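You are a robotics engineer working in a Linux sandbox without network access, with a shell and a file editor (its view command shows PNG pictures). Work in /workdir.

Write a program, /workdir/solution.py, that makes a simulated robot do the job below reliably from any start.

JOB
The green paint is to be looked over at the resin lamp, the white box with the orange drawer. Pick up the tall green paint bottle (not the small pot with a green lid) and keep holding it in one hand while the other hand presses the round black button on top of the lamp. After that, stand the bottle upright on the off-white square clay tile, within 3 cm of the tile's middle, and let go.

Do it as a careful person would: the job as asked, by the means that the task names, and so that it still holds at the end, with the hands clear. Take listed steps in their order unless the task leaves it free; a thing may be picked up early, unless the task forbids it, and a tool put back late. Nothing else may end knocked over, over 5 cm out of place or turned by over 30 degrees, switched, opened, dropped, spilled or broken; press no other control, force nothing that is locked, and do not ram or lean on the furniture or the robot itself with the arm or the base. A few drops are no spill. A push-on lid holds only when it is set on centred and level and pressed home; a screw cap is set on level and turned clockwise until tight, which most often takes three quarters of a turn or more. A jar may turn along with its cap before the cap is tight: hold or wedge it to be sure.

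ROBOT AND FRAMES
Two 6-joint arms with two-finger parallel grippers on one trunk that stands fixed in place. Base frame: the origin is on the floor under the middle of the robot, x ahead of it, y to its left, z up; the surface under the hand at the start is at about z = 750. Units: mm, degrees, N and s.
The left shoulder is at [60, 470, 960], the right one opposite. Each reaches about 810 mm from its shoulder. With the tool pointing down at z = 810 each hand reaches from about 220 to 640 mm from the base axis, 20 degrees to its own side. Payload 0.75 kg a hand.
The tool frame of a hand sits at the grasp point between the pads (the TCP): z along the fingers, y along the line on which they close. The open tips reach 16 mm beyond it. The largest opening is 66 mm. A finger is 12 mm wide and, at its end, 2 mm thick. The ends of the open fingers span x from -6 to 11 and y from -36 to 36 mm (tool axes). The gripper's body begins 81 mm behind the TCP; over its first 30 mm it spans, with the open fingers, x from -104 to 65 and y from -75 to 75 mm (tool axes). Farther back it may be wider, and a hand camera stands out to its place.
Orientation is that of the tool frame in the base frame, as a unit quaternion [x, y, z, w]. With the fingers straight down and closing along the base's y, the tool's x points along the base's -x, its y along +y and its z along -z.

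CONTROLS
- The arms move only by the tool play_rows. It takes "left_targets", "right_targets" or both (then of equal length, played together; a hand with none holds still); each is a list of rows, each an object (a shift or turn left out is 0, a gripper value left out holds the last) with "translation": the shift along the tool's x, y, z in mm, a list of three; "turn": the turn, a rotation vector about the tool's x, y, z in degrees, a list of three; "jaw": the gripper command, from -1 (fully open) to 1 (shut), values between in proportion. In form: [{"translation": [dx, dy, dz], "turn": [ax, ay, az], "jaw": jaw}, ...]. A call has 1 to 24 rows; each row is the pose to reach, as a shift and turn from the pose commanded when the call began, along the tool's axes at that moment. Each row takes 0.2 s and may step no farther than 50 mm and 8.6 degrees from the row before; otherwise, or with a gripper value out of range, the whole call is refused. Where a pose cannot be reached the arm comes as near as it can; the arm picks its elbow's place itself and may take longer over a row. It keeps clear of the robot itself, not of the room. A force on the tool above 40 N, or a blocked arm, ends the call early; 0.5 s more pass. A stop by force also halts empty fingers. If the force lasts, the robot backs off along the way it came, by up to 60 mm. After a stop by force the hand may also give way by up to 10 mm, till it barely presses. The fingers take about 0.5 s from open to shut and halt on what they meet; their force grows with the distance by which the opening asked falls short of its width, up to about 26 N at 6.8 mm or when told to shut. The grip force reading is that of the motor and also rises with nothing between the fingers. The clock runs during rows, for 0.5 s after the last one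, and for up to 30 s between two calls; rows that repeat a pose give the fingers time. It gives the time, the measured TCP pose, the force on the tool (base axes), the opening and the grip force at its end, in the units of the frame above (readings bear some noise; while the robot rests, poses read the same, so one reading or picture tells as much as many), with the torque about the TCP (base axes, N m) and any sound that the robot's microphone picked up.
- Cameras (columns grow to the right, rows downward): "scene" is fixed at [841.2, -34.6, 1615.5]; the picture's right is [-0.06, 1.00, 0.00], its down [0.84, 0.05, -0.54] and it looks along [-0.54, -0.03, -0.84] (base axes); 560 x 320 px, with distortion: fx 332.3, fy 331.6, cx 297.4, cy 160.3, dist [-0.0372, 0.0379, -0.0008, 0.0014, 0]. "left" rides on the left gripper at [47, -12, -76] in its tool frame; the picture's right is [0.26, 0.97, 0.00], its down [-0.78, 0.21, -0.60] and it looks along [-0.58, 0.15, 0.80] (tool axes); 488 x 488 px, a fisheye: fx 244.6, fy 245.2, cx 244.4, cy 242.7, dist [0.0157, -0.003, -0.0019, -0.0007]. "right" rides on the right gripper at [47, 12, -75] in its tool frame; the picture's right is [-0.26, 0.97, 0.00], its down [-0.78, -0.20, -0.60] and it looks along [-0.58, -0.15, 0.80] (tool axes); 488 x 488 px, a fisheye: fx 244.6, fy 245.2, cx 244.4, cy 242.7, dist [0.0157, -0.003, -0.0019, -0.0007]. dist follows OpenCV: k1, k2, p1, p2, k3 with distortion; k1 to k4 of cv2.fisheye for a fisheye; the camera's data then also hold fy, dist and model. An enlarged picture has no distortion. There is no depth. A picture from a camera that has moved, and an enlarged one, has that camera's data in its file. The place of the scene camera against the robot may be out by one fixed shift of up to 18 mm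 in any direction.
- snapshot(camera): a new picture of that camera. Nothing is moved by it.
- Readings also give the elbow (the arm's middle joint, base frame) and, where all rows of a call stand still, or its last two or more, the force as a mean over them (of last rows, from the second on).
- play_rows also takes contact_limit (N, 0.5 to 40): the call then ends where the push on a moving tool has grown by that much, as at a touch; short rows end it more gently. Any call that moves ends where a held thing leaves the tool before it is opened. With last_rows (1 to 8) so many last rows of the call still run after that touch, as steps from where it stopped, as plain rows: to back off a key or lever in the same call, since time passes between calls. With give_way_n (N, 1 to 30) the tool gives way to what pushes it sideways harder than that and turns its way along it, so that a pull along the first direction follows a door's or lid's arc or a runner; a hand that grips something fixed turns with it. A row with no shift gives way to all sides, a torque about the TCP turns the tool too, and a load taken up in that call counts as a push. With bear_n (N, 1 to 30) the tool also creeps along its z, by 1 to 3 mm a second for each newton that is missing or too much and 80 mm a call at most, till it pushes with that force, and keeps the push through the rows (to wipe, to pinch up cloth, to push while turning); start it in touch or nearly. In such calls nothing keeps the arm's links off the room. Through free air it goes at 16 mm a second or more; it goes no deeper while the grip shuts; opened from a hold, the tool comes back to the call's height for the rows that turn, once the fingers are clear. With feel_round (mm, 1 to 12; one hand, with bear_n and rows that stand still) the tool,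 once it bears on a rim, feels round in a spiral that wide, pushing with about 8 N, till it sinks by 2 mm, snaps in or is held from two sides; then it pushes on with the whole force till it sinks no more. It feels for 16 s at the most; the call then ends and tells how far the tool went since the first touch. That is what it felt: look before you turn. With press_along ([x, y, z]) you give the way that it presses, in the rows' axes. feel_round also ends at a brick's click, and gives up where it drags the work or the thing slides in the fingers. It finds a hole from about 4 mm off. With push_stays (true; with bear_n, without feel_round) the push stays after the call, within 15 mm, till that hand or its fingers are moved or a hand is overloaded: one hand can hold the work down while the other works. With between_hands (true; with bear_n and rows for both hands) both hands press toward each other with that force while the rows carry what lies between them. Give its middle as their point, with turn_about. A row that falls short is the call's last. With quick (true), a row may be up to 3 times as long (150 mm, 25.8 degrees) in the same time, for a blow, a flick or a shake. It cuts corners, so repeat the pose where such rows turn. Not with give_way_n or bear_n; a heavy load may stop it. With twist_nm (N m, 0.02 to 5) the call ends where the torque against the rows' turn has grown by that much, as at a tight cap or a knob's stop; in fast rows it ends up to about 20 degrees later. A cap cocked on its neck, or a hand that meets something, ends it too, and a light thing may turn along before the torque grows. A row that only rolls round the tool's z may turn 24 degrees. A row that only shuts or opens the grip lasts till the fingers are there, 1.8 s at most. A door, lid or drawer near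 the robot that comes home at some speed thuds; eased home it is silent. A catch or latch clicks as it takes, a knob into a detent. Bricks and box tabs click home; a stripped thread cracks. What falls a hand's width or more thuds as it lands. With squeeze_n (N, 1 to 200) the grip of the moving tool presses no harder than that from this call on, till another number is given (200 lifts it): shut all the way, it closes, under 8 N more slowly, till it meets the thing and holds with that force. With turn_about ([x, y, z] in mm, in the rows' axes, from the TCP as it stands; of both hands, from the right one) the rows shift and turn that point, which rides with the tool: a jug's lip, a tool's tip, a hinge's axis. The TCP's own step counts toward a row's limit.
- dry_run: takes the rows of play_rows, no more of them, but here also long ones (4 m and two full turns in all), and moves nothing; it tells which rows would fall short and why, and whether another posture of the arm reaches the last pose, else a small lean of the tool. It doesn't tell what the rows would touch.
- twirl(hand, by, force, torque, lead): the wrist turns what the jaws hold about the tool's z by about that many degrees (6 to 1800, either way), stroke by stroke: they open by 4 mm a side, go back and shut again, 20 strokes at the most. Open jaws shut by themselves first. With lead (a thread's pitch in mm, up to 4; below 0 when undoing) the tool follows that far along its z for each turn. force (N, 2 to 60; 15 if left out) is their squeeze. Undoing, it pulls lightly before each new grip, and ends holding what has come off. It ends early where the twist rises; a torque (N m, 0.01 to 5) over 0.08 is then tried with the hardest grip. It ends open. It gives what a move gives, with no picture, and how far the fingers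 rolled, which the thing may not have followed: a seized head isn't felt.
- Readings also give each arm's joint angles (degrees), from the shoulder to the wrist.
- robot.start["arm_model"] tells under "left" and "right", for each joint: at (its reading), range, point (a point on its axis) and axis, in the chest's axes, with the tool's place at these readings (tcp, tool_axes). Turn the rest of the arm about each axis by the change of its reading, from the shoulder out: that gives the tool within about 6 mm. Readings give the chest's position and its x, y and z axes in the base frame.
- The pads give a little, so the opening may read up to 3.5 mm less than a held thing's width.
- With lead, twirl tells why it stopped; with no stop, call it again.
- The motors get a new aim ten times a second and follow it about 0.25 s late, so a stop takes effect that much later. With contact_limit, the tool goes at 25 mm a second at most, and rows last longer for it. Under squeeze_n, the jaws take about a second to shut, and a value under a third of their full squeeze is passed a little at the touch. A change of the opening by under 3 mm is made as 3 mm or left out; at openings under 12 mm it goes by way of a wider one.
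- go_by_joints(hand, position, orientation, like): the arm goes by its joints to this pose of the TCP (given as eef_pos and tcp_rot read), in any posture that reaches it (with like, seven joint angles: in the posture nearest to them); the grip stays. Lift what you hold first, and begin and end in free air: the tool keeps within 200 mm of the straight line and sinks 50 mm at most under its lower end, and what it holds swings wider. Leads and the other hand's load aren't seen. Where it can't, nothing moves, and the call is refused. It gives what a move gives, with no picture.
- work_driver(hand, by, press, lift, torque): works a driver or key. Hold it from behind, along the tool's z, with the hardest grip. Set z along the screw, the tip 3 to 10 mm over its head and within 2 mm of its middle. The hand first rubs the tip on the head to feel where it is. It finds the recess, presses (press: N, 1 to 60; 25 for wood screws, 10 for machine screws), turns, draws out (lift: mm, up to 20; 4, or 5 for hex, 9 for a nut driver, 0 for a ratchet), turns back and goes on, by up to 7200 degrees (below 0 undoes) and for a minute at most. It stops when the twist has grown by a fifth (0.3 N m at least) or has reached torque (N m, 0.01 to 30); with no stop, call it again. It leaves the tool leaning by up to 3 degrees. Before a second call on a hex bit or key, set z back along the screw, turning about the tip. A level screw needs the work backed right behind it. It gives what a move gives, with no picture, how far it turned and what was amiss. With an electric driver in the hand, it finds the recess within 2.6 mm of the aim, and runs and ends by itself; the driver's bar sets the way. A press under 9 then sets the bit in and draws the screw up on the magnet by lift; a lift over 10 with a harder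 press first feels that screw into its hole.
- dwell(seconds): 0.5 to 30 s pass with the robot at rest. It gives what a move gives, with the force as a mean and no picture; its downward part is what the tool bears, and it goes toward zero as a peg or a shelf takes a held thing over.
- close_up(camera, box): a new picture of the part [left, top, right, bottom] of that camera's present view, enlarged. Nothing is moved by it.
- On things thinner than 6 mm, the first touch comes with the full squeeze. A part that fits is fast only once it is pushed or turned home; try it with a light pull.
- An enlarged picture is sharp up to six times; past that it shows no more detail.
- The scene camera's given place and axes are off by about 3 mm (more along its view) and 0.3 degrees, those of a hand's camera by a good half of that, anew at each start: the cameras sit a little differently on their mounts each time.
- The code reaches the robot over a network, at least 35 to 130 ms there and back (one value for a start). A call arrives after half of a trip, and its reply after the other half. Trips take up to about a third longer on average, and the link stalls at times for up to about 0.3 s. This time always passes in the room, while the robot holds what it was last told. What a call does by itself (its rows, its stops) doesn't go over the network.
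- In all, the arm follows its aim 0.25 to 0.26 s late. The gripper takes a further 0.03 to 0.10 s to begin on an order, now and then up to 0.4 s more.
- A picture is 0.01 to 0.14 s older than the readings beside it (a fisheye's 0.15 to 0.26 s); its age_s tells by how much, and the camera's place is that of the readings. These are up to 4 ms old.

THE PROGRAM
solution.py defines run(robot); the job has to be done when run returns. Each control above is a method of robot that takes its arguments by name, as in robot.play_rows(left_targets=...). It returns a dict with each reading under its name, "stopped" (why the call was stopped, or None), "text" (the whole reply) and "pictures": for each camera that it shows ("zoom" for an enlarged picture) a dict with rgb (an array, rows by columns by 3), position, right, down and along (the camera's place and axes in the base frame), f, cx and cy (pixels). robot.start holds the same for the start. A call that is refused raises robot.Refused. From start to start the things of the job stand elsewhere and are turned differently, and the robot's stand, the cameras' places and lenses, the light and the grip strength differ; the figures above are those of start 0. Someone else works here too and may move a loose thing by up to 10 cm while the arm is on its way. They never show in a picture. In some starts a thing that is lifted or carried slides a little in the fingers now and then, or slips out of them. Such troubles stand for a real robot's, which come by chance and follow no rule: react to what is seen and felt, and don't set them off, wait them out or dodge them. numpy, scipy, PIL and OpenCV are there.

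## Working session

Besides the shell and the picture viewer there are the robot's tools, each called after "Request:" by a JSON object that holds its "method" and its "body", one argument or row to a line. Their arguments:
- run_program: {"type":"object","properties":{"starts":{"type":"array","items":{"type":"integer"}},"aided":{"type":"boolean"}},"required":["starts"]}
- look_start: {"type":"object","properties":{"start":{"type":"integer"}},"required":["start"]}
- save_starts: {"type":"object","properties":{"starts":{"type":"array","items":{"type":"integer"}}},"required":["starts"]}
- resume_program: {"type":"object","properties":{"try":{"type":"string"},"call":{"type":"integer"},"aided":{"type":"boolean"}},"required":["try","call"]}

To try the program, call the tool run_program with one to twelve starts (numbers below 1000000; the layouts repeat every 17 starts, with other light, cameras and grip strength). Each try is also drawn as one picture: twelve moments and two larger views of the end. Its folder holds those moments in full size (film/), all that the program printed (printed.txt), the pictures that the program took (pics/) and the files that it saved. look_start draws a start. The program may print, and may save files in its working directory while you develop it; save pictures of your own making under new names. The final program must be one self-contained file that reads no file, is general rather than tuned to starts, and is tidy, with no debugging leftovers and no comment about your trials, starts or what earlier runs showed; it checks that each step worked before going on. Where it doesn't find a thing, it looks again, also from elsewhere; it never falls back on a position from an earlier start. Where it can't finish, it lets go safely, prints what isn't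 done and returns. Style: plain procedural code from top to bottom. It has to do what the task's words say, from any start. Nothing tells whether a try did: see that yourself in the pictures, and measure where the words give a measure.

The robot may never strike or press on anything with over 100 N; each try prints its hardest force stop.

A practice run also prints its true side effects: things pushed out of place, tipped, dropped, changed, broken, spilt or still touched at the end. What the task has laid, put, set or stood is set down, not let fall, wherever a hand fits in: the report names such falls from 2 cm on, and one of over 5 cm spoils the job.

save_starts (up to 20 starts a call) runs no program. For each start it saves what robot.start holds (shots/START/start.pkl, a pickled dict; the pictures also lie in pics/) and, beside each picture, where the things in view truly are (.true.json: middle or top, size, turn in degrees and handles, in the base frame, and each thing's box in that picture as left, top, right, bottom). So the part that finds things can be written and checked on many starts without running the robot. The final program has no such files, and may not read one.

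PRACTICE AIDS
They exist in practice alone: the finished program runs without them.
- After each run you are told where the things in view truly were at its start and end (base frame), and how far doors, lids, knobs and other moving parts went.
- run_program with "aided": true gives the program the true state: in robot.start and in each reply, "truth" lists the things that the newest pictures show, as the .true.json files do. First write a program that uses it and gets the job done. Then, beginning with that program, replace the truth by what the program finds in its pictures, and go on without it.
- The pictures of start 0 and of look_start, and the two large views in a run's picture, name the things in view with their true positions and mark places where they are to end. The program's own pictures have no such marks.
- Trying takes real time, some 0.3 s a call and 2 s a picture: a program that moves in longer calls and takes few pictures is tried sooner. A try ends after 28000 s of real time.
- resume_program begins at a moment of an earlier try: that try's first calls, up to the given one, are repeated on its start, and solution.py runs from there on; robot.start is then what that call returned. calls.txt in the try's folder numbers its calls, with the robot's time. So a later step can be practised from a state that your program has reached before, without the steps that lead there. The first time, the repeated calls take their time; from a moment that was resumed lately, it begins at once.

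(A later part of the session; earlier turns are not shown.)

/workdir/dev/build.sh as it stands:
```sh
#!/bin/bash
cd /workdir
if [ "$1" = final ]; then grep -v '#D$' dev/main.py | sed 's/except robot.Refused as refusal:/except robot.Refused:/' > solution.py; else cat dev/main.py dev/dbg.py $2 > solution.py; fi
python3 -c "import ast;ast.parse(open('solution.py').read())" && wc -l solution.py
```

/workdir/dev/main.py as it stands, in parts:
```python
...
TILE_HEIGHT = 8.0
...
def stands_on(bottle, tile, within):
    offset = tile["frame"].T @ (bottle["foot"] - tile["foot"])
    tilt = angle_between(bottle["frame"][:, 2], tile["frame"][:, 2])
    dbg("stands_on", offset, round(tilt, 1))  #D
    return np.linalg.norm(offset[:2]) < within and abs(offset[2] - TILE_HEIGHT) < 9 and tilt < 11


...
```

```bash
cd /workdir && sed -n 330,660p dev/main.py
```

```text
def tool_frame(heading, slant):
    """Fingers slanted from straight down toward the heading, closing level, the camera beneath."""
    return Rotation.from_euler("yz", [180 - slant, heading], degrees=True).as_matrix()


def heading_of(vector):
    return np.degrees(np.arctan2(vector[1], vector[0]))


def strain(hand, position, frame):
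    """How far a pose is from an easy one: arm stretched or folded, wrist at a limit, stand in the way."""
    wrist = position - HAND_LENGTH * frame[:, 2] - SHOULDER[hand]
    span = np.linalg.norm(wrist)
    dip = np.arccos(min(span / ARM_LENGTH, 1)) - np.arcsin(wrist[2] / span)
    forearm = np.append(unit(wrist[:2]) * np.cos(dip), -np.sin(dip))
    bend = angle_between(forearm, frame[:, 2])
    roll = abs(heading_of(-frame.T @ forearm))
    corners = position + HAND_CORNERS @ frame.T
    crowded = STAND_FRONT - corners[corners[:, 2] < TABLE + 140, 0].min(initial=STAND_FRONT)
    excess = [span - 540, (260 - span) / 2, (22 - bend) / 2, bend - 100, 2 * (roll - 155), crowded]
    return np.maximum(excess, 0).sum()


def rows_to(hand, position, frame, count):
    """Rows on a straight line from the hand's command to this pose, easing in and out."""
    start, axes = aims[hand]
    shift, turn = axes.T @ (position - start), turn_between(axes, frame)
    parts = np.minimum(np.arange(1, count + 2) / count, 1)
    return [{"translation": list(shift * part), "turn": list(turn * part)} for part in (3 - 2 * parts) * parts ** 2]


def command(robot, hand, position, frame, pace=25, jaw=None):
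    """Send the hand's command to this pose, at about pace mm a row."""
    start, axes = aims[hand]
    turn = turn_between(axes, frame)
    count = int(np.ceil(max(np.linalg.norm(position - start) / pace, np.linalg.norm(turn) / 5, 1)))
    if count > 23:
        halfway = axes @ Rotation.from_rotvec(turn / 2, degrees=True).as_matrix()
        reply = command(robot, hand, (start + position) / 2, halfway, pace, jaw)
        return reply if reply["stopped"] else command(robot, hand, position, frame, pace, jaw)
    rows = rows_to(hand, position, frame, count)
    if jaw is not None:
        rows = [{**row, "jaw": jaw} for row in rows]
    reply = robot.play_rows(**{hand + "_targets": rows})
    readings.update(reply)
    fell_short = "out of reach" in reply["text"] and np.linalg.norm(pose(hand)[0] - position) > 25
    aims[hand] = pose(hand) if reply["stopped"] or fell_short else (position, frame)
    dbg_move(hand, reply)  #D
    return reply


def nudge(robot, hand, position, frame, pace=10):
    """Go on from where the hand is, with the command as far ahead of the hand as it is now."""
    here, axes = pose(hand)
    return command(robot, hand, position + aims[hand][0] - here, frame @ axes.T @ aims[hand][1], pace)


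def move(robot, hand, position, frame, pace=25, within=12, jaw=None):
    """Bring the hand to this pose, making up for what the joints trail. True if it got there."""
    reply = command(robot, hand, position, frame, pace, jaw)
    for tries_left in (2, 1, 0):
        here, axes = pose(hand)
        if np.linalg.norm(here - position) < within and np.linalg.norm(turn_between(axes, frame)) < 5:
            return True
        if not tries_left or np.linalg.norm(aims[hand][0] - here) > 45 or "left the tool" in str(reply["stopped"]):
            return False
        reply = nudge(robot, hand, position, frame, min(pace, 15))


def rise(robot, hand):
    """Take the hand straight up, above all that stands on the table."""
    here, axes = pose(hand)
    height = TABLE + (160 if holds(hand) else 220)
    if here[2] < height - 30:
        move(robot, hand, np.append(here[:2], height), axes, pace=15, within=25)


def point_down(robot, hand, roll):
    """Go by the joints to an easy posture, fingers down and the wrist rolled so far. False if there is no way."""
    position = np.array([320, 150 * SIDE[hand], pose(hand)[0][2]])
    frame = tool_frame(heading_of(position - SHOULDER[hand]) + np.clip(roll, -160, 160), 0)
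    try:
        readings.update(robot.go_by_joints(hand=hand, position=list(position), like=[50, 10, 0, 90, 0, 90, 0],
                                           orientation=list(Rotation.from_matrix(frame).as_quat())))
    except robot.Refused as refusal:
        dbg("refused", roll, refusal)  #D
        return False
    aims[hand] = pose(hand) if readings["stopped"] else (position, frame)
    dbg_move(hand, readings)  #D
    return True


def travel(robot, hand, position, frame, pace=25):
    """A long move in free air. Where a straight line won't do, the hand first turns, pointing down."""
    in_reach = "fall short" not in robot.dry_run(**{hand + "_targets": rows_to(hand, position, frame, 20)})["text"]
    if not in_reach or np.linalg.norm(turn_between(pose(hand)[1], frame)) > 110:
        dbg("by joints, in reach:", in_reach)  #D
        rise(robot, hand)
        outward = heading_of(position - HAND_LENGTH * frame[:, 2] - SHOULDER[hand])
        roll = (heading_of(frame[:, 1]) - 90 - outward + 180) % 360 - 180
        for legs in ([roll], [60, roll], [-60, roll]):
            turned = all(point_down(robot, hand, leg) for leg in legs)
            if turned:
                break
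        if not turned and not in_reach:
            return False
    return move(robot, hand, position, frame, pace, within=20)


def set_jaw(robot, hand, jaw):
    readings.update(robot.play_rows(**{hand + "_targets": [{"jaw": jaw}]}))
    if readings["stopped"]:
        aims[hand] = pose(hand)
    dbg_move(hand, readings)  #D


def swing_up(robot, hand):
    """Raise the arm from its shoulder alone, so that the fingertips press no harder as they leave."""
    position, frame = aims[hand]
    arm = position - SHOULDER[hand]
    turn = Rotation.from_rotvec(8 * unit(np.cross(arm, UP)), degrees=True).as_matrix()
    command(robot, hand, SHOULDER[hand] + turn @ arm, turn @ frame, pace=14)


def withdraw(robot, hand, distance):
    """Draw the open fingers back the way they point, and a little upward."""
    here, axes = pose(hand)
    move(robot, hand, here - distance * axes[:, 2] + 15 * UP, axes, pace=15, within=25)


def park(robot, hand, x=350, y=420):
    """Put the hand high up on its own side, clear of the work."""
    place = np.array([x, y * SIDE[hand], TABLE + 340])
    if np.linalg.norm(pose(hand)[0] - place) > 30:
        rise(robot, hand)
        travel(robot, hand, place, tool_frame(-10 * SIDE[hand], 10))


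def holds(hand):
    return 10 < readings[hand + "_width"] < 45


def holds_by_waist(hand):
    return 27 < readings[hand + "_width"] < 39


# ---------------------------------------------------------------- looking

def snapshot(robot, camera):
    return robot.snapshot(camera=camera)["pictures"][camera]


def look(robot, camera, spot, refit, least):
    """Look for a thing with one camera, and check from a close-up what is too far to be sure of."""
    picture = snapshot(robot, camera)
    for thing in spot(picture)[:3]:
        dbg_see("guess " + spot.__name__, thing)  #D
        middle = thing["foot"] + 30 * thing["frame"][:, 2]
        distance = np.linalg.norm(middle - picture["position"])
        if distance > 300:
            pixel, half = project(picture, middle)[0], 100 * picture["f"] / distance
            box = np.clip([pixel - half, pixel + half], 0, picture["rgb"].shape[1::-1]).astype(int)
            if min(box[1] - box[0]) < half / 2:
                continue
            enlarged = robot.close_up(camera=camera, box=box.ravel().tolist())["pictures"]["zoom"]
            thing = refit(enlarged, thing["foot"], thing["frame"])
            dbg_see("  close-up", thing)  #D
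        if thing["score"] >= least:
            return thing
    return None


def search(robot, spot, refit, least):
    """Look with the scene camera; failing that, move the free hands aside and look with them too."""
    thing = look(robot, "scene", spot, refit, least)
    for hand, x, y in (("right", 350, 420), ("left", 350, 420), ("right", 230, 250), ("left", 230, 250)):
        if thing is not None or holds(hand):
            continue
        park(robot, hand, x, y)
        thing = look(robot, "scene", spot, refit, least)
    for hand, x, y in (("right", 420, 230), ("left", 330, 100), ("right", 270, 160), ("right", 520, 330)):
        if thing is not None or holds(hand):
            continue
        travel(robot, hand, np.array([x, y * SIDE[hand], TABLE + 330]), tool_frame(-20 * SIDE[hand], 0))
        thing = look(robot, hand, spot, refit, least)
        park(robot, hand)
    return thing


def look_in_hand(hand, picture):
    """The held bottle, wherever it has slid or swung to between the fingers, or None."""
    here, axes = pose(hand)
    view, seen, known = bottle_view(picture, here + 25 * axes[:, 0], 110, 72)
    fits = []
    for slants in ((5, 15, 25), (35, 45), (55, 65), (75, 85, 95)):
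        frames = [frame_about(axes @ tool_frame(0, slant)[2]) for slant in slants]
        guesses = [(here - height * frame[:, 2], frame) for frame in frames for height in range(35, 108, 8)]
        fits.append(fit_bottle(picture, *max(guesses, key=lambda g: overlap(render(view, BOTTLE, *g), seen, known))))
    found = ranked(fits, 0.7)
    dbg_see("held", found[0] if found else None, hand)  #D
    return found[0] if found and holds(hand) else None


def upright(bottle):
    return angle_between(bottle["frame"][:, 2], UP) < 25


# ---------------------------------------------------------------- picking up

def waist_of(bottle):
    return bottle["foot"] + GRASP_HEIGHT * bottle["frame"][:, 2]


def can_stand(bottle, frame):
    """Whether a hand that grips the bottle in this frame would be clear of the table as it stands it up."""
    axis = frame.T @ bottle["frame"][:, 2]
    return axis[0] < 0 and axis[2] < -0.17


def plan_grasp(hand, bottle):
    """The easiest way to take the bottle round its waist: its strain and the hand's frame."""
    waist = waist_of(bottle)
    options = []
    if upright(bottle):
        outward = heading_of(waist - SHOULDER[hand])
        for slant in range(20, 61, 5):
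            for swing in range(10, 86, 5):
                frame = tool_frame(outward - SIDE[hand] * swing, slant)
                options.append((0.2 * abs(slant - 50) + 0.05 * abs(swing - 25), frame))
    else:
        for slant in (-40, -35, -30, -25, -20, 0, 20):
            for turn in (0, 180):
                frame = tool_frame(heading_of(bottle["frame"][:, 2]) + turn, slant)
                options.append((0.2 * abs(slant + 30) if can_stand(bottle, frame) else 15 + 0.1 * abs(slant), frame))
    return min(((cost + max(strain(hand, waist - back * frame[:, 2], frame) for back in (0, 130)), frame)
                for cost, frame in options), key=lambda option: option[0])


def square_to(bottle, frame):
    """The frame, rolled about the fingers so that they close square to the bottle."""
    across = unit(np.cross(bottle["frame"][:, 2], frame[:, 2]))
    across *= np.sign(across @ frame[:, 1])
    return np.column_stack([np.cross(across, frame[:, 2]), across, frame[:, 2]])


def close_in(robot, hand, bottle, frame):
    """Step the open fingers round the bottle, looking at each step. None if it is not where it was."""
    end = -2 if upright(bottle) else 7
    for back in (75, 35, end, end, end, end):
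        frame = square_to(bottle, frame)
        waist = waist_of(bottle)
        nudge(robot, hand, waist - back * frame[:, 2], frame)
        bottle = fit_bottle(snapshot(robot, hand), bottle["foot"], bottle["frame"])
        dbg_see("bottle", bottle, hand)  #D
        if bottle["score"] < 0.72 or np.linalg.norm(waist_of(bottle) - waist) > 18:
            return None
        here, axes = pose(hand)
        if back == end and np.all(np.abs(axes.T @ (waist_of(bottle) - here) - [0, 0, end]) < [7, 3.5, 5]):
            break
    return bottle


def pick_up(robot, hand, bottle):
    """Take the bottle and lift it. Gives the bottle as it was seen just before the grip, or None."""
    set_jaw(robot, hand, -1)
    frame = plan_grasp(hand, bottle)[1]
    waist = waist_of(bottle)
    if not travel(robot, hand, waist - 140 * frame[:, 2] + 10 * UP, frame):
        return None
    seen = look(robot, hand, spot_bottle, fit_bottle, 0.72)
    if seen is None or np.linalg.norm(waist_of(seen) - waist) > 50 or upright(seen) != upright(bottle):
        return None
    seen = close_in(robot, hand, seen, frame)
    if seen is None:
        withdraw(robot, hand, 100)
        return None
    set_jaw(robot, hand, 1)
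    if not holds_by_waist(hand):
        set_jaw(robot, hand, -1)
        withdraw(robot, hand, 120)
        return None
    here, axes = pose(hand)
    move(robot, hand, here + LIFT * UP, axes, pace=4)
    return seen


def lift_clear(robot, hand, bottle):
    """Raise the held bottle if its foot hangs low, as after a slide in the fingers."""
    missing = TABLE + LIFT - bottle["foot"][2]
    if missing > 15:
        here, axes = pose(hand)
        move(robot, hand, here + missing * UP, axes, pace=6)


# ---------------------------------------------------------------- setting down

def plan_standing(hand, bottle, foot, up):
    """The easiest pose of the hand in which the held bottle stands at foot, along up."""
    here, axes = pose(hand)
    held_foot = axes.T @ (bottle["foot"] - here)
    level = frame_about(bottle["frame"][:, 2]).T @ axes
    outward = heading_of(foot - SHOULDER[hand])
    options = []
    for swing in range(10, 86, 5):
        turn = Rotation.from_euler("z", outward - SIDE[hand] * swing - heading_of(level[:, 2]), degrees=True)
        frame = frame_about(up) @ turn.as_matrix() @ level
        position = foot - frame @ held_foot
        options.append((strain(hand, position, frame) + 0.05 * abs(swing - 25), position, frame))
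    return min(options, key=lambda option: option[0])[1:]


def lower(robot, hand, target, frame):
    """Lower the hand in small steps, keeping above the target, till something bears the bottle."""
    heights = [pose(hand)[0][2]]
    for _ in range(22):
        here = pose(hand)[0]
        step = np.append(0.6 * (target - here)[:2], -6 if here[2] > target[2] + 14 else -3)
        command(robot, hand, aims[hand][0] + step, aims[hand][1])
        heights.append(pose(hand)[0][2])
        if not holds(hand) or heights[-1] < target[2] - 25:
            return False
        stalled = len(heights) > 3 and heights[-4] - heights[-1] < 2.5
        pushing = heights[-1] - aims[hand][0][2] > 22
        if stalled and (pushing or (heights[0] - heights[-1] > 4 and heights[-1] < target[2] + 8)):
            return True
    return False


def let_go(robot, hand):
    command(robot, hand, aims[hand][0] + 6 * UP, aims[hand][1])
```

```bash
cd /workdir && sed -n 660,1100p dev/main.py
```

```text
    command(robot, hand, aims[hand][0] + 6 * UP, aims[hand][1])
    set_jaw(robot, hand, -1)
    withdraw(robot, hand, 120)


def set_down(robot, hand, target, frame):
    """Carry the bottle over the table, lower the hand toward this pose till the bottle rests, and let go."""
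    here, axes = pose(hand)
    if np.linalg.norm((target - here)[:2]) > 30 and here[2] < target[2] + 35:
        move(robot, hand, np.append(here[:2], target[2] + 45), axes, pace=8)
    travel(robot, hand, target + 40 * UP, frame, pace=15)
    for depth in (0, 25, 50):
        if not holds(hand) or lower(robot, hand, target - depth * UP, frame):
            break
    let_go(robot, hand)


def stand_on_table(robot, hand, up, spot=None):
    """Stand the held bottle on the table, at this spot or else at a bare one nearby."""
    here = pose(hand)[0]
    bottle = look_in_hand(hand, snapshot(robot, hand)) or sighting(here - NECK_HEIGHT * up, frame_about(up))
    set_down(robot, hand, *plan_standing(hand, bottle, free_spot(robot, hand, here) if spot is None else spot, up))


def lay_on_table(robot, hand, bottle, spot):
    """Lay the held bottle at this spot with its cap to the left, so that the left hand can stand it up."""
    waist = spot + BOTTLE_RADIUS * UP
    turns = Rotation.from_euler("z", np.array([[80], [65], [95]]) - heading_of(bottle["frame"][:, 2]), degrees=True)
    frame = min(turns.as_matrix() @ pose(hand)[1], key=lambda f: strain(hand, waist, f))
    set_down(robot, hand, waist - 7 * frame[:, 2], frame)


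def free_spot(robot, hand, near):
    """A bare place on the table that this hand reaches from above, and from where the left can take the bottle."""
    picture = snapshot(robot, "scene")
    options = []
    for x in range(270, 400, 30):
        for y in range(-120, 121, 30):
            spot = np.array([x, y, TABLE])
            colours = aimed(picture, spot, 55, 24)["rgb"].reshape(-1, 3)
            clutter = np.ptp(np.percentile(colours, [3, 97], axis=0), axis=0).max() + max(0, 80 - colours[:, 0].mean())
            effort = strain(hand, spot, tool_frame(0, 0)) / 2 + plan_grasp("left", sighting(spot, np.eye(3)))[0]
            options.append((clutter + effort + 0.05 * np.linalg.norm(spot - near), spot))
    return min(options, key=lambda option: option[0])[1]


def take_bottle(robot):
    """Get the bottle upright and well gripped in the left hand. Gives the way up as that hand sees it.

    The right hand is kept for the button, but brings the bottle nearer if the left can't reach it.
    """
    for _ in range(12):
        bottle = search(robot, spot_bottle, fit_bottle, 0.7)
        if bottle is None:
            raise RuntimeError("the bottle was not found")
        strains = {hand: plan_grasp(hand, bottle)[0] for hand in SIDE}
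        hand = "left" if strains["left"] < max(35, strains["right"]) else "right"
        dbg("take", hand, strains)  #D
        park(robot, "right" if hand == "left" else "left")
        spot = None if hand == "left" and upright(bottle) else free_spot(robot, hand, bottle["foot"])
        seen = pick_up(robot, hand, bottle)
        if seen is not None and holds(hand) and not can_stand(seen, pose(hand)[1]):
            lay_on_table(robot, hand, seen, spot)
        elif seen is not None:
            up = seen["frame"][:, 2] if upright(seen) else UP
            held = look_in_hand(hand, snapshot(robot, hand))
            if hand == "left" and held is not None and holds_by_waist(hand):
                if upright(held):
                    lift_clear(robot, hand, held)
                else:
                    travel(robot, hand, *plan_standing(hand, held, np.append(held["foot"][:2], TABLE + LIFT), up))
                if holds_by_waist(hand):
                    return up
            if holds(hand):
                stand_on_table(robot, hand, up, seen["foot"] if spot is None else spot)
            else:
                set_jaw(robot, hand, -1)
                withdraw(robot, hand, 100)
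        if hand == "right":
            park(robot, hand)
    raise RuntimeError("the bottle could not be picked up")


# ---------------------------------------------------------------- the button

def follow_button(robot, button, within):
    """The button seen anew by the right hand, or None if it is not within so far of its place."""
    seen = fit_button(snapshot(robot, "right"), button["foot"], button["frame"])
    dbg_see("button", seen, "right")  #D
    return seen if seen["score"] > 0.86 and np.linalg.norm(seen["foot"] - button["foot"]) < within else None


def push_down(robot, target):
    """Lower the fingertip till the button clicks, then press it home. True if so, with the bottle held."""
    for _ in range(26):
        here = pose("right")[0]
        position, frame = aims["right"]
        if not holds("left") or here[2] < target[2] - 9 or here[2] - position[2] > 32:
            return False
        position = position + np.append(0.7 * (target - here)[:2], -6 if here[2] > target[2] + 20 else -4)
        if "click" in command(robot, "right", position, frame)["text"]:
            dbg("click off target", pose("right")[0] - target)  #D
            command(robot, "right", aims["right"][0] - 16 * UP - 4 * frame[:, 2], frame, pace=4)
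            return holds("left")
    return False


def press_button(robot, button):
    """Press the button with the right hand's shut fingertips while the left holds the bottle.

    The camera sees the button at a flat angle, so after a miss the aim is shifted a little.
    """
    for short_by, aside in ((7, 0), (12, 0), (7, 7), (7, -7), (1, 0), (7, 0)):
        if not holds("left"):
            return False
        outward = heading_of(button["foot"] - SHOULDER["right"])
        frames = [tool_frame(outward, slant) for slant in range(40, 61, 2)]
        frame = min(frames, key=lambda f: strain("right", button["foot"] - f @ FINGERTIP, f))
        ahead = np.append(unit(frame[:2, 2]), 0)
        offset = BUTTON_HEIGHT * UP - frame @ FINGERTIP - short_by * ahead + aside * frame[:, 1]
        move(robot, "right", button["foot"] + offset + 95 * UP - 40 * ahead, frame, pace=20, jaw=1)
        seen = look(robot, "right", spot_button, fit_button, 0.85)
        if seen is not None:
            nudge(robot, "right", seen["foot"] + offset + 50 * UP - 22 * ahead, frame, pace=7)
            seen = follow_button(robot, seen, 35)
        if seen is None:
            park(robot, "right")
            button = search(robot, spot_button, fit_button, 0.85) or button
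            continue
        nudge(robot, "right", seen["foot"] + offset + 28 * UP, frame, pace=7)
        if pose("right")[0][2] > seen["foot"][2] + offset[2] + 15:
            seen = follow_button(robot, seen, 12) or seen
        clicked = push_down(robot, seen["foot"] + offset)
        swing_up(robot, "right")
        if clicked:
            return True
    if holds("left"):
        raise RuntimeError("the button did not click")
    return False


# ---------------------------------------------------------------- the tile

def view_tile(robot, tile, bottle, up, aside, back):
    """Hold the bottle behind and beside the tile, so that it hides none of it, and look for it."""
    position, frame = plan_standing("left", bottle, tile["foot"] + TILE_HEIGHT * UP, up)
    slant = angle_between(frame[:, 2], -UP)
    behind = position - (back + 2 * max(slant - 50, 0)) * np.append(unit(frame[:2, 2]), 0) + 65 * UP
    places = [behind + side * aside * frame[:, 1] for side in (1, -1)]
    travel(robot, "left", min(places, key=lambda p: strain("left", p, frame) + 0.2 * abs(p[0] - 330)), frame, pace=15)
    picture = snapshot(robot, "left")
    bottle = look_in_hand("left", picture)
    tiles = [fit_tile(picture, guess["foot"], frame_about(up), bottle)
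             for guess in spot_tile(picture, bottle)[:2] + [tile]]
    found = ranked([tile for tile in tiles if tile["shown"] > 0.35], 0.9)
    dbg_see("tile", found[0] if found else None, "left")  #D
    return found[0] if found else None, bottle


def bring_down(robot, tile, bottle, up):
    """Come down over the tile's middle, looking at both at each step. True if the bottle stands there."""
    for step in ("over", "near", "down"):
        off_stand = np.array([np.clip(STAND_FRONT + 15 - tile["foot"][0], 0, 14), 0, 0])
        position, frame = plan_standing("left", bottle, tile["foot"] + TILE_HEIGHT * up + off_stand, up)
        if step == "over":
            move(robot, "left", position + 48 * up, frame, pace=10, within=15)
        elif step == "near":
            nudge(robot, "left", position + 18 * up, frame)
        elif not lower(robot, "left", position, frame):
            return False
        picture = snapshot(robot, "left")
        bottle = look_in_hand("left", picture)
        tile = follow_tile(picture, tile, bottle)
        if bottle is None or tile is None:
            return False
    return stands_on(bottle, tile, 16 + off_stand[0] / 2)


def stand_on_tile(robot, tile, up):
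    """Stand the held bottle on the middle of the tile and let go. False if the grip is lost."""
    for aside, back in ((70, 45), (90, 60), (70, 45), (110, 90), (50, 30), (90, 60)):
        tile = look(robot, "scene", spot_tile, fit_tile, 0.9) or tile or search(robot, spot_tile, fit_tile, 0.9)
        if tile is None:
            raise RuntimeError("the tile was not found")
        bottle = look_in_hand("left", snapshot(robot, "left"))
        if bottle is None or not holds_by_waist("left"):
            return False
        lift_clear(robot, "left", bottle)
        seen, bottle = view_tile(robot, tile, bottle, up, aside, back)
        if bottle is None:
            return False
        if seen is None:
            tile = search(robot, spot_tile, fit_tile, 0.9) or tile
        elif bring_down(robot, seen, bottle, up):
            let_go(robot, "left")
            return True
    raise RuntimeError("the bottle could not be brought onto the tile")


def stands_on(bottle, tile, within):
    offset = tile["frame"].T @ (bottle["foot"] - tile["foot"])
    tilt = angle_between(bottle["frame"][:, 2], tile["frame"][:, 2])
    dbg("stands_on", offset, round(tilt, 1))  #D
    return np.linalg.norm(offset[:2]) < within and abs(offset[2] - TILE_HEIGHT) < 9 and tilt < 11


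def is_placed(robot):
    """Whether the bottle is seen standing on the tile's middle, by the left hand or else from afar."""
    for camera in ("left", "scene"):
        picture = snapshot(robot, camera)
        for bottle in ranked(spot_bottle(picture), 0.65)[:1]:
            tile = fit_tile(picture, bottle["foot"] - TILE_HEIGHT * UP, np.eye(3), bottle)
            dbg_see("end bottle", bottle); dbg_see("end tile", tile)  #D
            if tile["score"] > 0.85 and stands_on(bottle, tile, 24):
                return True
    return False


# ---------------------------------------------------------------- the job

def run(robot):
    dbg_start(robot)  #D
    readings.update(robot.start)
    aims.update({hand: pose(hand) for hand in SIDE})
    to_do = ["pressing the button with the bottle in hand", "standing the bottle on the tile"]
    try:
        button = search(robot, spot_button, fit_button, 0.85)
        if button is None:
            raise RuntimeError("the button was not found")
        tile = search(robot, spot_tile, fit_tile, 0.9)    # if the bottle hides it, it is sought again later
        for _ in range(6):
            up = take_bottle(robot)
            if len(to_do) == 2:
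                if press_button(robot, button):
                    del to_do[0]
                park(robot, "right")
            if len(to_do) == 1 and stand_on_tile(robot, tile, up) and is_placed(robot):
                del to_do[0]
                break
            if holds("left"):
                stand_on_table(robot, "left", up)
    except (RuntimeError, robot.Refused) as trouble:
        print("Gave up:", trouble)
    for hand in SIDE:
        if holds(hand):
            stand_on_table(robot, hand, UP)
        rise(robot, hand)
    print("Not done: " + "; ".join(to_do) if to_do else "Done.")
```

```bash
cd /workdir && ls runs | tail -20 && d=$(ls -d runs/038* | head -1) && ls $d && grep -n -E "stands_on|end tile|end bottle|Gave|Not done" $d/log.txt | head -60; cat dev/dbg.py
```

```text
033_start6
033_start7
033_start8
033_start9
034_start101
034_start102
034_start103
034_start104
034_start105
034_start106
034_start107
034_start108
034_start109
034_start110
034_start111
034_start2
035_start107
036_start107
037_start105
038_start107
calls.txt
film
film.png
log.txt
pics
printed.txt
solution.py
104:stands_on [13.1  7.2 16. ] 12.8
129:stands_on [-15.   -6.8  15.7] 13.4
163:stands_on [-12.8  -7.3  15.5] 10.6
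232:stands_on [-11.4  -9.9  16.3] 5.2
237:    end bottle [203.4 -59.8 757.3] axis [-0.5  2.4] 0.86 0.99 
238:    end tile [188.6 -60.  736.3] axis [-0.2 -1.1] 0.83 0.45 
299:stands_on [  8.9 -11.9  16.2] 5.9
303:    end bottle [201.8 -63.5 757. ] axis [-0.5  2.5] 0.86 1.0 
304:    end tile [186.7 -60.3 737.6] axis [-0.1 -1.1] 0.85 0.45 
305:stands_on [ 10.4 -11.3  19.5] 3.7
362:stands_on [-9.1 10.6 16.2] 6.6
366:    end bottle [200.7 -63.8 755.1] axis [-1.5  2.6] 0.86 1.0 
367:    end tile [184.4 -62.2 733. ] axis [-0.7 -1.7] 0.85 0.52 
426:stands_on [ 10.2 -11.7  15.7] 4.4
430:    end bottle [201.2 -63.7 756.3] axis [-0.5  2.3] 0.86 1.0 
431:    end tile [185.9 -61.2 736.2] axis [ 0.3 -1.6] 0.83 0.45 
491:stands_on [11.   9.8 14.3] 3.9
495:    end bottle [203.4 -63.9 756.4] axis [-1.2  2.8] 0.87 0.99 
496:    end tile [187.7 -61.8 738.4] axis [-0.2 -0.8] 0.88 0.5 
497:stands_on [ 11.4 -11.2  17.9] 3.7
499:Not done: standing the bottle on the tile


np.set_printoptions(precision=1, suppress=True, linewidth=200)
def dbg(*a): print(*a)
import builtins
_log=[]
def print(*a):
    import io
    b=io.StringIO(); builtins.print(*a,file=b)
    with open('log.txt','a') as f: f.write(b.getvalue())
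    t=b.getvalue()
    if t.startswith(('Done','Not done','Gave up')) or 'STOP' in t: builtins.print(t[:60],t[t.find('STOP'):].strip() if 'STOP' in t else '')
def dbg_start(robot): pass
def dbg_move(h,r):
    import sys
    f=sys._getframe(1); names=[]
    while f and f.f_code.co_name!='run': names.append(f.f_code.co_name); f=f.f_back
    names=[n for n in names if n not in('command',)][:3][::-1]
    q,Q=pose(h)
    heard=[l for l in r['text'].split('\n') if l.startswith('heard') or 'short' in l]
    print('>'.join(names),h[0],r['clock'],q,'lag',aims[h][0]-q,'F',np.int32(r[h+'_ft_force']),'w',r['left_width'],'J',np.int32(r[h+'_joint angles'])[[0,1,3,4,5,6]],('STOP '+r['stopped'][:90]) if r['stopped'] else '',*[x[:120] for x in heard])
def dbg_see(n,s,h=None):
    if s is None: print('   ',n,None); return
    print('   ',n,s['foot'],'axis',np.degrees(s['frame'][:2,2]),round(s['score'],2),round(float(s['shown']),2),'' if h is None else f"tool {pose(h)[1].T@(s['foot']-pose(h)[0])}")
def dbg_glow(robot):
    return
    r=robot.snapshot(camera='right'); print('    glow',[t['now'] for t in r.get('truth',[]) if t['name']=='resin lamp button'])

def dbg_tint(t): pass
```

```bash
cd /workdir && cp dev/main.py dev/main_038.py && python3 - <<'E'
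s=open('dev/main.py').read()
s=s.replace("return np.linalg.norm(offset[:2]) < within and abs(offset[2] - TILE_HEIGHT) < 9 and tilt < 11",
            "return np.linalg.norm(offset[:2]) < within and -9 < offset[2] - TILE_HEIGHT < 13 and tilt < 12")
s=s.replace('if tile["score"] > 0.85 and stands_on(bottle, tile, 24):','if tile["score"] > 0.8 and stands_on(bottle, tile, 24):')
open('dev/main.py','w').write(s)
E
diff dev/main.py dev/main_038.py; diff runs/038_start107/solution.py <(cat dev/main.py dev/dbg.py) | tail -40; cat dev/x_cont.py
```

```text
863c863
<     return np.linalg.norm(offset[:2]) < within and -9 < offset[2] - TILE_HEIGHT < 13 and tilt < 12
---
>     return np.linalg.norm(offset[:2]) < within and abs(offset[2] - TILE_HEIGHT) < 9 and tilt < 11
873c873
<             if tile["score"] > 0.8 and stands_on(bottle, tile, 24):
---
>             if tile["score"] > 0.85 and stands_on(bottle, tile, 24):
863c863
<     return np.linalg.norm(offset[:2]) < within and abs(offset[2] - TILE_HEIGHT) < 9 and tilt < 11
---
>     return np.linalg.norm(offset[:2]) < within and -9 < offset[2] - TILE_HEIGHT < 13 and tilt < 12
873c873
<             if tile["score"] > 0.85 and stands_on(bottle, tile, 24):
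---
>             if tile["score"] > 0.8 and stands_on(bottle, tile, 24):

_take, _run, _first = take_bottle, run, [True]
def take_bottle(robot):
    if not _first:
        return _take(robot)
    _first.pop()
    held = look_in_hand("left", snapshot(robot, "left"))
    print("travel ->", travel(robot, "left", *plan_standing("left", held, np.append(held["foot"][:2], TABLE + LIFT), UP)))
    return UP
def run(robot):
    robot.start.update(robot.play_rows(left_targets=[{}]))
    _run(robot)
```

```bash
cd /workdir && head -30 runs/038_start107/log.txt; tail -15 runs/038_start107/solution.py; sed -n 65,80p runs/034_start107/calls.txt
```

```text
    guess spot_button [627.4 -83.4 840. ] axis [-1.  -0.5] 0.91 1.0 
      close-up [627.7 -83.2 840. ] axis [-0.9 -0.5] 0.96 1.0 
    guess spot_tile [178.  -44.2 750. ] axis [-0.1  0.7] 0.96 0.56 
      close-up [177.6 -43.6 750. ] axis [0.5 1. ] 0.96 0.55 
    guess spot_bottle [333.   25.3 766.7] axis [-57.3  -0.6] 0.89 1.0 
      close-up [334.1  25.2 766.7] axis [-57.3  -0.9] 0.93 1.0 
take left {'left': np.float64(15.0), 'right': np.float64(18.829878574679526)}
take_bottle>pick_up>set_jaw l 78.8 [215.1  13.  904. ] lag [ 0.1  1.  -2.3] F [ 0 -4 -6] w 66.0 J [ 83  27  86 -32  68 -88] 
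by joints, in reach: False
travel>rise>move l 80.7 [214.8  12.8 971.1] lag [ 0.3  0.2 -1.1] F [ 1 -1 -7] w 66.0 J [ 83  23  79 -30  77 -94] 
travel><genexpr>>point_down l 83.6 [319.6 149.4 954.5] lag [ 0.4  0.6 16.6] F [ 10 -15   0] w 66.0 J [51 14 91  0 76 63] 
pick_up>travel>move l 85.6 [288.4  29.1 910.6] lag [-0.3 -4.6  6.4] F [-9 16 -2] w 66.0 J [62 31 72  0 76 63] 
    guess spot_bottle [340.6   8.6 771.6] axis [-57.1   2. ] 0.87 1.0 
pick_up>close_in>nudge l 88.6 [294.5   8.5 843.6] lag [-0.1 -2.9  5.6] F [-1  2  4] w 66.0 J [63 40 71  0 69 61] 
    bottle [340.5  11.1 769.4] axis [-57.1   2.3] 0.85 1.0 tool [-45.9   3.7  74.2]
pick_up>close_in>nudge l 90.6 [294.   11.6 803.7] lag [ 0.6 -1.6  2.5] F [ 1 -3  6] w 66.0 J [63 42 74  0 62 60] 
    bottle [339.4  12.8 768.6] axis [-57.2   1.9] 0.84 1.0 tool [-45.3   3.3  35.1]
pick_up>close_in>nudge l 92.3 [292.8  14.  773.5] lag [ 1.4 -1.3  1.9] F [ 1 -3  5] w 66.0 J [62 45 76  0 58 60] 
    bottle [338.7  14.2 768.2] axis [-57.2   1.8] 0.86 1.0 tool [-45.8   2.3   5.4]
take_bottle>pick_up>set_jaw l 93.5 [292.8  14.4 772.6] lag [ 1.4 -1.7  2.8] F [-2  3  6] w 32.2 J [62 45 76  0 58 60] 
take_bottle>pick_up>move l 97.7 [287.8  23.2 814.4] lag [ 5.  -8.8 28.2] F [ 2 -4 -8] w 32.2 J [62 41 74  0 66 60] 
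pick_up>move>nudge l 100.1 [294.3  12.9 841.9] lag [ 3.5 -7.3 28.9] F [  6 -10  -6] w 32.2 J [62 39 73  0 67 60] 
set_down>travel>move l 105.0 [324.5 125.1 794.2] lag [ 5.5 -5.1 19.8] F [ 10 -12  -6] w 32.2 J [ 52  32  96   0  53 -47] 
travel>move>nudge l 106.2 [330.9 120.3 813. ] lag [ 4.6 -5.4 20.8] F [ 10 -14  -5] w 32.2 J [ 52  29  96   0  53 -49] 
lay_on_table>set_down>lower l 107.2 [331.4 119.8 811.8] lag [ 3.6 -5.  16. ] F [  8 -10  -4] w 32.2 J [ 52  29  97   0  52 -49] 
lay_on_table>set_down>lower l 108.2 [331.7 119.3 809.6] lag [ 2.4 -4.4 12.2] F [ 5 -8 -1] w 32.2 J [ 52  29  97   0  51 -49] 
lay_on_table>set_down>lower l 109.2 [332.4 118.5 808.6] lag [ 0.7 -3.2  7.2] F [ 4 -4  1] w 32.2 J [ 52  29  97   0  50 -49] 
lay_on_table>set_down>lower l 110.2 [331.9 118.8 806. ] lag [-0.2 -2.6  3.8] F [ 3 -2  3] w 32.2 J [ 52  29  98   0  49 -48] 
lay_on_table>set_down>lower l 111.2 [330.  119.3 801.8] lag [ 0.5 -2.4  2. ] F [ 1 -1  5] w 32.2 J [ 52  29  99   0  48 -48] 
lay_on_table>set_down>lower l 112.2 [330.3 118.9 795.6] lag [ 0.2 -1.5  2.2] F [ 1 -1  4] w 32.2 J [ 52  30  99   0  47 -48] 
    import sys
    f=sys._getframe(1); names=[]
    while f and f.f_code.co_name!='run': names.append(f.f_code.co_name); f=f.f_back
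    names=[n for n in names if n not in('command',)][:3][::-1]
    q,Q=pose(h)
    heard=[l for l in r['text'].split('\n') if l.startswith('heard') or 'short' in l]
    print('>'.join(names),h[0],r['clock'],q,'lag',aims[h][0]-q,'F',np.int32(r[h+'_ft_force']),'w',r['left_width'],'J',np.int32(r[h+'_joint angles'])[[0,1,3,4,5,6]],('STOP '+r['stopped'][:90]) if r['stopped'] else '',*[x[:120] for x in heard])
def dbg_see(n,s,h=None):
    if s is None: print('   ',n,None); return
    print('   ',n,s['foot'],'axis',np.degrees(s['frame'][:2,2]),round(s['score'],2),round(float(s['shown']),2),'' if h is None else f"tool {pose(h)[1].T@(s['foot']-pose(h)[0])}")
def dbg_glow(robot):
    return
    r=robot.snapshot(camera='right'); print('    glow',[t['now'] for t in r.get('truth',[]) if t['name']=='resin lamp button'])

def dbg_tint(t): pass
65 67.2 s play_rows
66 67.3 s snapshot
67 68.1 s play_rows
68 68.2 s snapshot
69 69.1 s play_rows
70 69.2 s snapshot
71 70.5 s play_rows
72 71.7 s play_rows
73 74.3 s play_rows
74 74.4 s snapshot
75 75.3 s close_up
76 75.4 s snapshot
77 76.7 s play_rows
78 76.8 s dry_run
79 78.0 s play_rows
80 78.1 s snapshot
```

```bash
cd /workdir && dev/build.sh
```

```text
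936 solution.py
```

Request:
{"method": "resume_program", "body": {
  "try": "034_start107",
  "call": 73
}}

```text
start 107: the program ran to its end; ended at 507 s after 384 calls; force stops 0; side effects: none; picture: runs/039_start107/film.png
truly, at the start (base frame, mm): acrylic paint bottle middle [366.0, 28.0, 799.0], turned 67.0 degrees; resin lamp button middle [635.0, -80.0, 843.0], slid to -0.0 (shut 0.0, open 2.0); dry clay tile middle [266.0, -49.0, 754.0], turned -144.0 degrees; lid middle [366.0, 28.0, 846.0], turned 67.0 degrees; clay disc middle [460.0, 190.0, 754.0], turned -90.0 degrees; clay disc middle [461.0, 120.0, 754.0], turned -90.0 degrees; rinsing cup middle [525.0, 72.0, 788.0], turned -90.0 degrees; yellow clay ball middle [566.0, 150.0, 763.0]; green paint pot lid middle [649.0, 169.0, 779.0], turned -90.0 degrees; red paint pot lid middle [638.0, 292.0, 779.0], turned -90.0 degrees; green paint pot middle [649.0, 169.0, 765.0], turned -90.0 degrees; red paint pot middle [638.0, 292.0, 765.0], turned -90.0 degrees; resin pot lid middle [672.0, 109.0, 779.0], turned -90.0 degrees; blue paint pot lid middle [678.0, 238.0, 779.0], turned -90.0 degrees; resin pot middle [672.0, 109.0, 765.0], turned -90.0 degrees; blue paint pot middle [678.0, 238.0, 765.0], turned -90.0 degrees
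truly, at the end (base frame, mm): acrylic paint bottle middle [340.0, -14.0, 799.0], turned -72.0 degrees; resin lamp button middle [635.0, -80.0, 843.0], slid to -0.0 (shut 0.0, open 2.0); dry clay tile middle [191.0, -48.0, 754.0], turned -136.0 degrees; lid middle [340.0, -14.0, 846.0], turned -72.0 degrees; clay disc middle [461.0, 120.0, 754.0], turned -90.0 degrees; clay disc middle [460.0, 190.0, 754.0], turned -90.0 degrees; rinsing cup middle [525.0, 72.0, 788.0], turned -90.0 degrees; clay roller crank middle [566.0, -393.0, 874.0], turned to 0.0 degrees (shut 0.0, open 360.0); yellow clay ball middle [566.0, 150.0, 763.0]; back roller middle [594.0, -345.0, 855.0], turned to 0.0 degrees (shut 0.0, open 360.0); pink polymer clay slab middle [460.0, -170.0, 754.0], turned -84.0 degrees; resin lamp drawer middle [633.0, -30.0, 774.0], slid to 0.0 (shut 0.0, open 100.0); green paint pot middle [649.0, 169.0, 765.0], turned -90.0 degrees; resin lamp middle [670.0, -30.0, 795.0], turned -90.0 degrees; red paint pot middle [638.0, 292.0, 765.0], turned -90.0 degrees; sponge middle [585.0, -165.0, 766.0]
truly, parts that move: resin lamp button slides from 0 (shut) to 2 (open) mm: -0 at the start, -0 to 1.5 on the way, -0 at the end; clay roller crank turns from 0 (shut) to 360 (open) degrees: 0 at the start, 0 to 0 on the way, 0 at the end; back roller turns from 0 (shut) to 360 (open) degrees: 0 at the start, 0 to 0 on the way, 0 at the end; resin lamp drawer slides from 0 (shut) to 100 (open) mm: 0 at the start, 0 to 0 on the way, 0 at the end; pink booklet cover turns from 0 (shut) to 178 (open) degrees: -0 at the start, -0 to -0 on the way, -0 at the end
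Gave up: the bottle could not be brought onto the tile
 
Not done: standing the bottle on the tile
```

```bash
cd /workdir && grep -n -E "stands_on|end tile|end bottle|Gave|Not done|  tile|held|take |STOP" runs/039_start107/log.txt | head -100
```

```text
7:take left {'left': np.float64(15.0), 'right': np.float64(18.97258091536571)}
45:take left {'left': np.float64(0.0), 'right': np.float64(19.0)}
61:    held [332.2  78.9 833.7] axis [ 7.7 56.8] 0.87 1.0 tool [38.4 -1.6 30.2]
87:    held [329.4  82.4 811.3] axis [ 1.7 -3.7] 0.88 0.97 tool [39.4 -1.8 30.1]
89:    held [218.6  56.7 816.9] axis [ 1.2 -1.5] 0.88 0.91 tool [39.8 -5.1 27.4]
90:    tile [189.3 -55.8 746.3] axis [-1.9  1.2] 0.91 0.83 tool [ 73.   86.7 122. ]
92:    held [203.1 -50.4 793.5] axis [ 0.4 -0.7] 0.89 0.92 tool [39.6 -4.7 27.1]
93:    tile [188.5 -57.7 740.2] axis [-2.1  1.6] 0.9 0.77 tool [79.7 -6.7 65.8]
95:    held [201.  -57.7 767. ] axis [0.7 0.5] 0.89 0.97 tool [38.8 -3.9 28.5]
96:    tile [187.1 -54.7 740. ] axis [-3.5  1.8] 0.88 0.84 tool [ 57.7 -14.   50.2]
104:    held [200.  -58.9 754. ] axis [0.7 2.1] 0.88 0.98 tool [38.6 -2.9 28.8]
105:    tile [187.2 -55.1 735.7] axis [-9.7 -1.5] 0.87 0.8 tool [ 50.5 -13.4  45.1]
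106:stands_on [  8.5 -13.7  16. ] 11.1
128:take right {'left': np.float64(35.09112683781578), 'right': np.float64(34.718804144252005)}
149:    held [201.5 -68.6 823.9] axis [-8.   5.5] 0.83 0.88 tool [40.1  1.6 35.8]
150:    held [201.2 -68.8 824. ] axis [-7.8  5.8] 0.83 0.88 tool [39.9  1.9 35.8]
169:take left {'left': np.float64(0.0), 'right': np.float64(0.0)}
182:    held [334.6  14.6 812. ] axis [ -1.7 -10.1] 0.84 1.0 tool [38.1 -1.7 22.7]
187:    held [335.1  14.4 813.1] axis [ -2. -10.] 0.83 1.0 tool [37.2 -1.1 22.2]
189:    held [194.8  49.5 822.4] axis [ -2.4 -12.3] 0.86 0.87 tool [40.  -5.6 19.2]
190:    tile None
195:    held [193.8  48.  822. ] axis [ -1.5 -11.5] 0.86 0.88 tool [39.3 -4.7 20.7]
197:    held [197.5  68.6 810.4] axis [-1.1 -9.4] 0.86 0.89 tool [38.9 -4.7 20.1]
198:    tile None
203:    held [197.6  69.3 810.7] axis [-1.2 -9.5] 0.86 0.89 tool [38.9 -5.3 19.6]
205:    held [193.4  44.8 820.5] axis [-2.7 -9.4] 0.85 0.88 tool [38.9 -4.9 19.9]
206:    tile [192.9 -50.  754. ] axis [-1.9 -3.5] 0.9 0.81 tool [63.2 84.7 89.3]
208:    held [203.2 -53.5 800. ] axis [-2.1 -9.1] 0.84 0.93 tool [38.7 -4.3 20.9]
209:    tile [192.1 -54.6 747.1] axis [-1.5 -2.9] 0.9 0.72 tool [74.5 -7.  61.4]
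211:    held [202.5 -58.6 773.3] axis [-1.5 -7.5] 0.84 0.94 tool [37.8 -3.8 22.4]
212:    tile [189.3 -54.7 740.1] axis [-2.4 -1.9] 0.91 0.82 tool [ 58.6 -13.1  50.1]
220:    held [201.7 -59.7 755. ] axis [-1.3 -5.8] 0.85 0.94 tool [37.2 -2.9 22.7]
221:    tile [187.6 -53.8 739.1] axis [-3.9 -1.6] 0.87 0.7 tool [ 44.8 -15.3  39.3]
222:stands_on [-14.   -8.1  15. ] 4.9
240:take right {'left': np.float64(35.853905447311604), 'right': np.float64(34.018507345109924)}
261:    held [202.4 -69.6 823.2] axis [-8.3  5.6] 0.83 0.88 tool [40.4  1.6 34.6]
262:    held [202.7 -70.5 823.4] axis [-8.6  6.4] 0.84 0.87 tool [40.5  2.3 33.9]
281:take left {'left': np.float64(0.0), 'right': np.float64(0.0)}
294:    held [335.3  14.7 810.3] axis [ -1.7 -10.3] 0.84 1.0 tool [36.7 -1.6 24.2]
299:    held [335.6  14.2 811.6] axis [-1.8 -9.7] 0.85 1.0 tool [35.4 -1.2 23.7]
301:    held [192.   47.  823.2] axis [ -1.7 -11.5] 0.85 0.9 tool [37.5 -5.2 21.9]
302:    tile None
307:    held [192.2  46.9 823.3] axis [ -2.3 -11.8] 0.86 0.88 tool [37.5 -5.  21.8]
309:    held [195.5  66.3 811.8] axis [-0.6 -9.4] 0.86 0.9 tool [37.2 -4.6 22.2]
310:    tile None
315:    held [195.9  66.9 812.1] axis [-1.  -9.6] 0.85 0.9 tool [37.3 -5.  21.5]
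317:    held [192.5  44.5 820.7] axis [-3.  -9.3] 0.85 0.89 tool [37.4 -5.  21.4]
318:    tile None
323:    held [191.9  43.4 820.6] axis [-2.4 -9.1] 0.85 0.89 tool [36.8 -4.3 22.2]
325:    held [213.4  96.7 809.6] axis [-1.4 -9.6] 0.85 0.93 tool [37.  -4.4 22.5]
326:    tile None
331:    held [213.1  97.2 810. ] axis [-1.  -9.5] 0.85 0.93 tool [36.7 -4.9 22.3]
333:    held [229.9 -73.5 810.9] axis [ -3.5 -10.5] 0.87 0.94 tool [37.2 -4.  23.2]
334:    tile None
339:    held [229.6 -74.4 811. ] axis [-2.9 -9.7] 0.86 0.95 tool [36.7 -3.4 23.7]
341:    held [193.1  69.8 811.3] axis [ -2.2 -11.6] 0.86 0.9 tool [37.8 -4.6 21.6]
342:    tile None
345:Gave up: the bottle could not be brought onto the tile
346:    held [193.4  70.4 811.4] axis [ -2.8 -12.3] 0.86 0.89 tool [38.1 -5.  21.2]
363:Not done: standing the bottle on the tile
```

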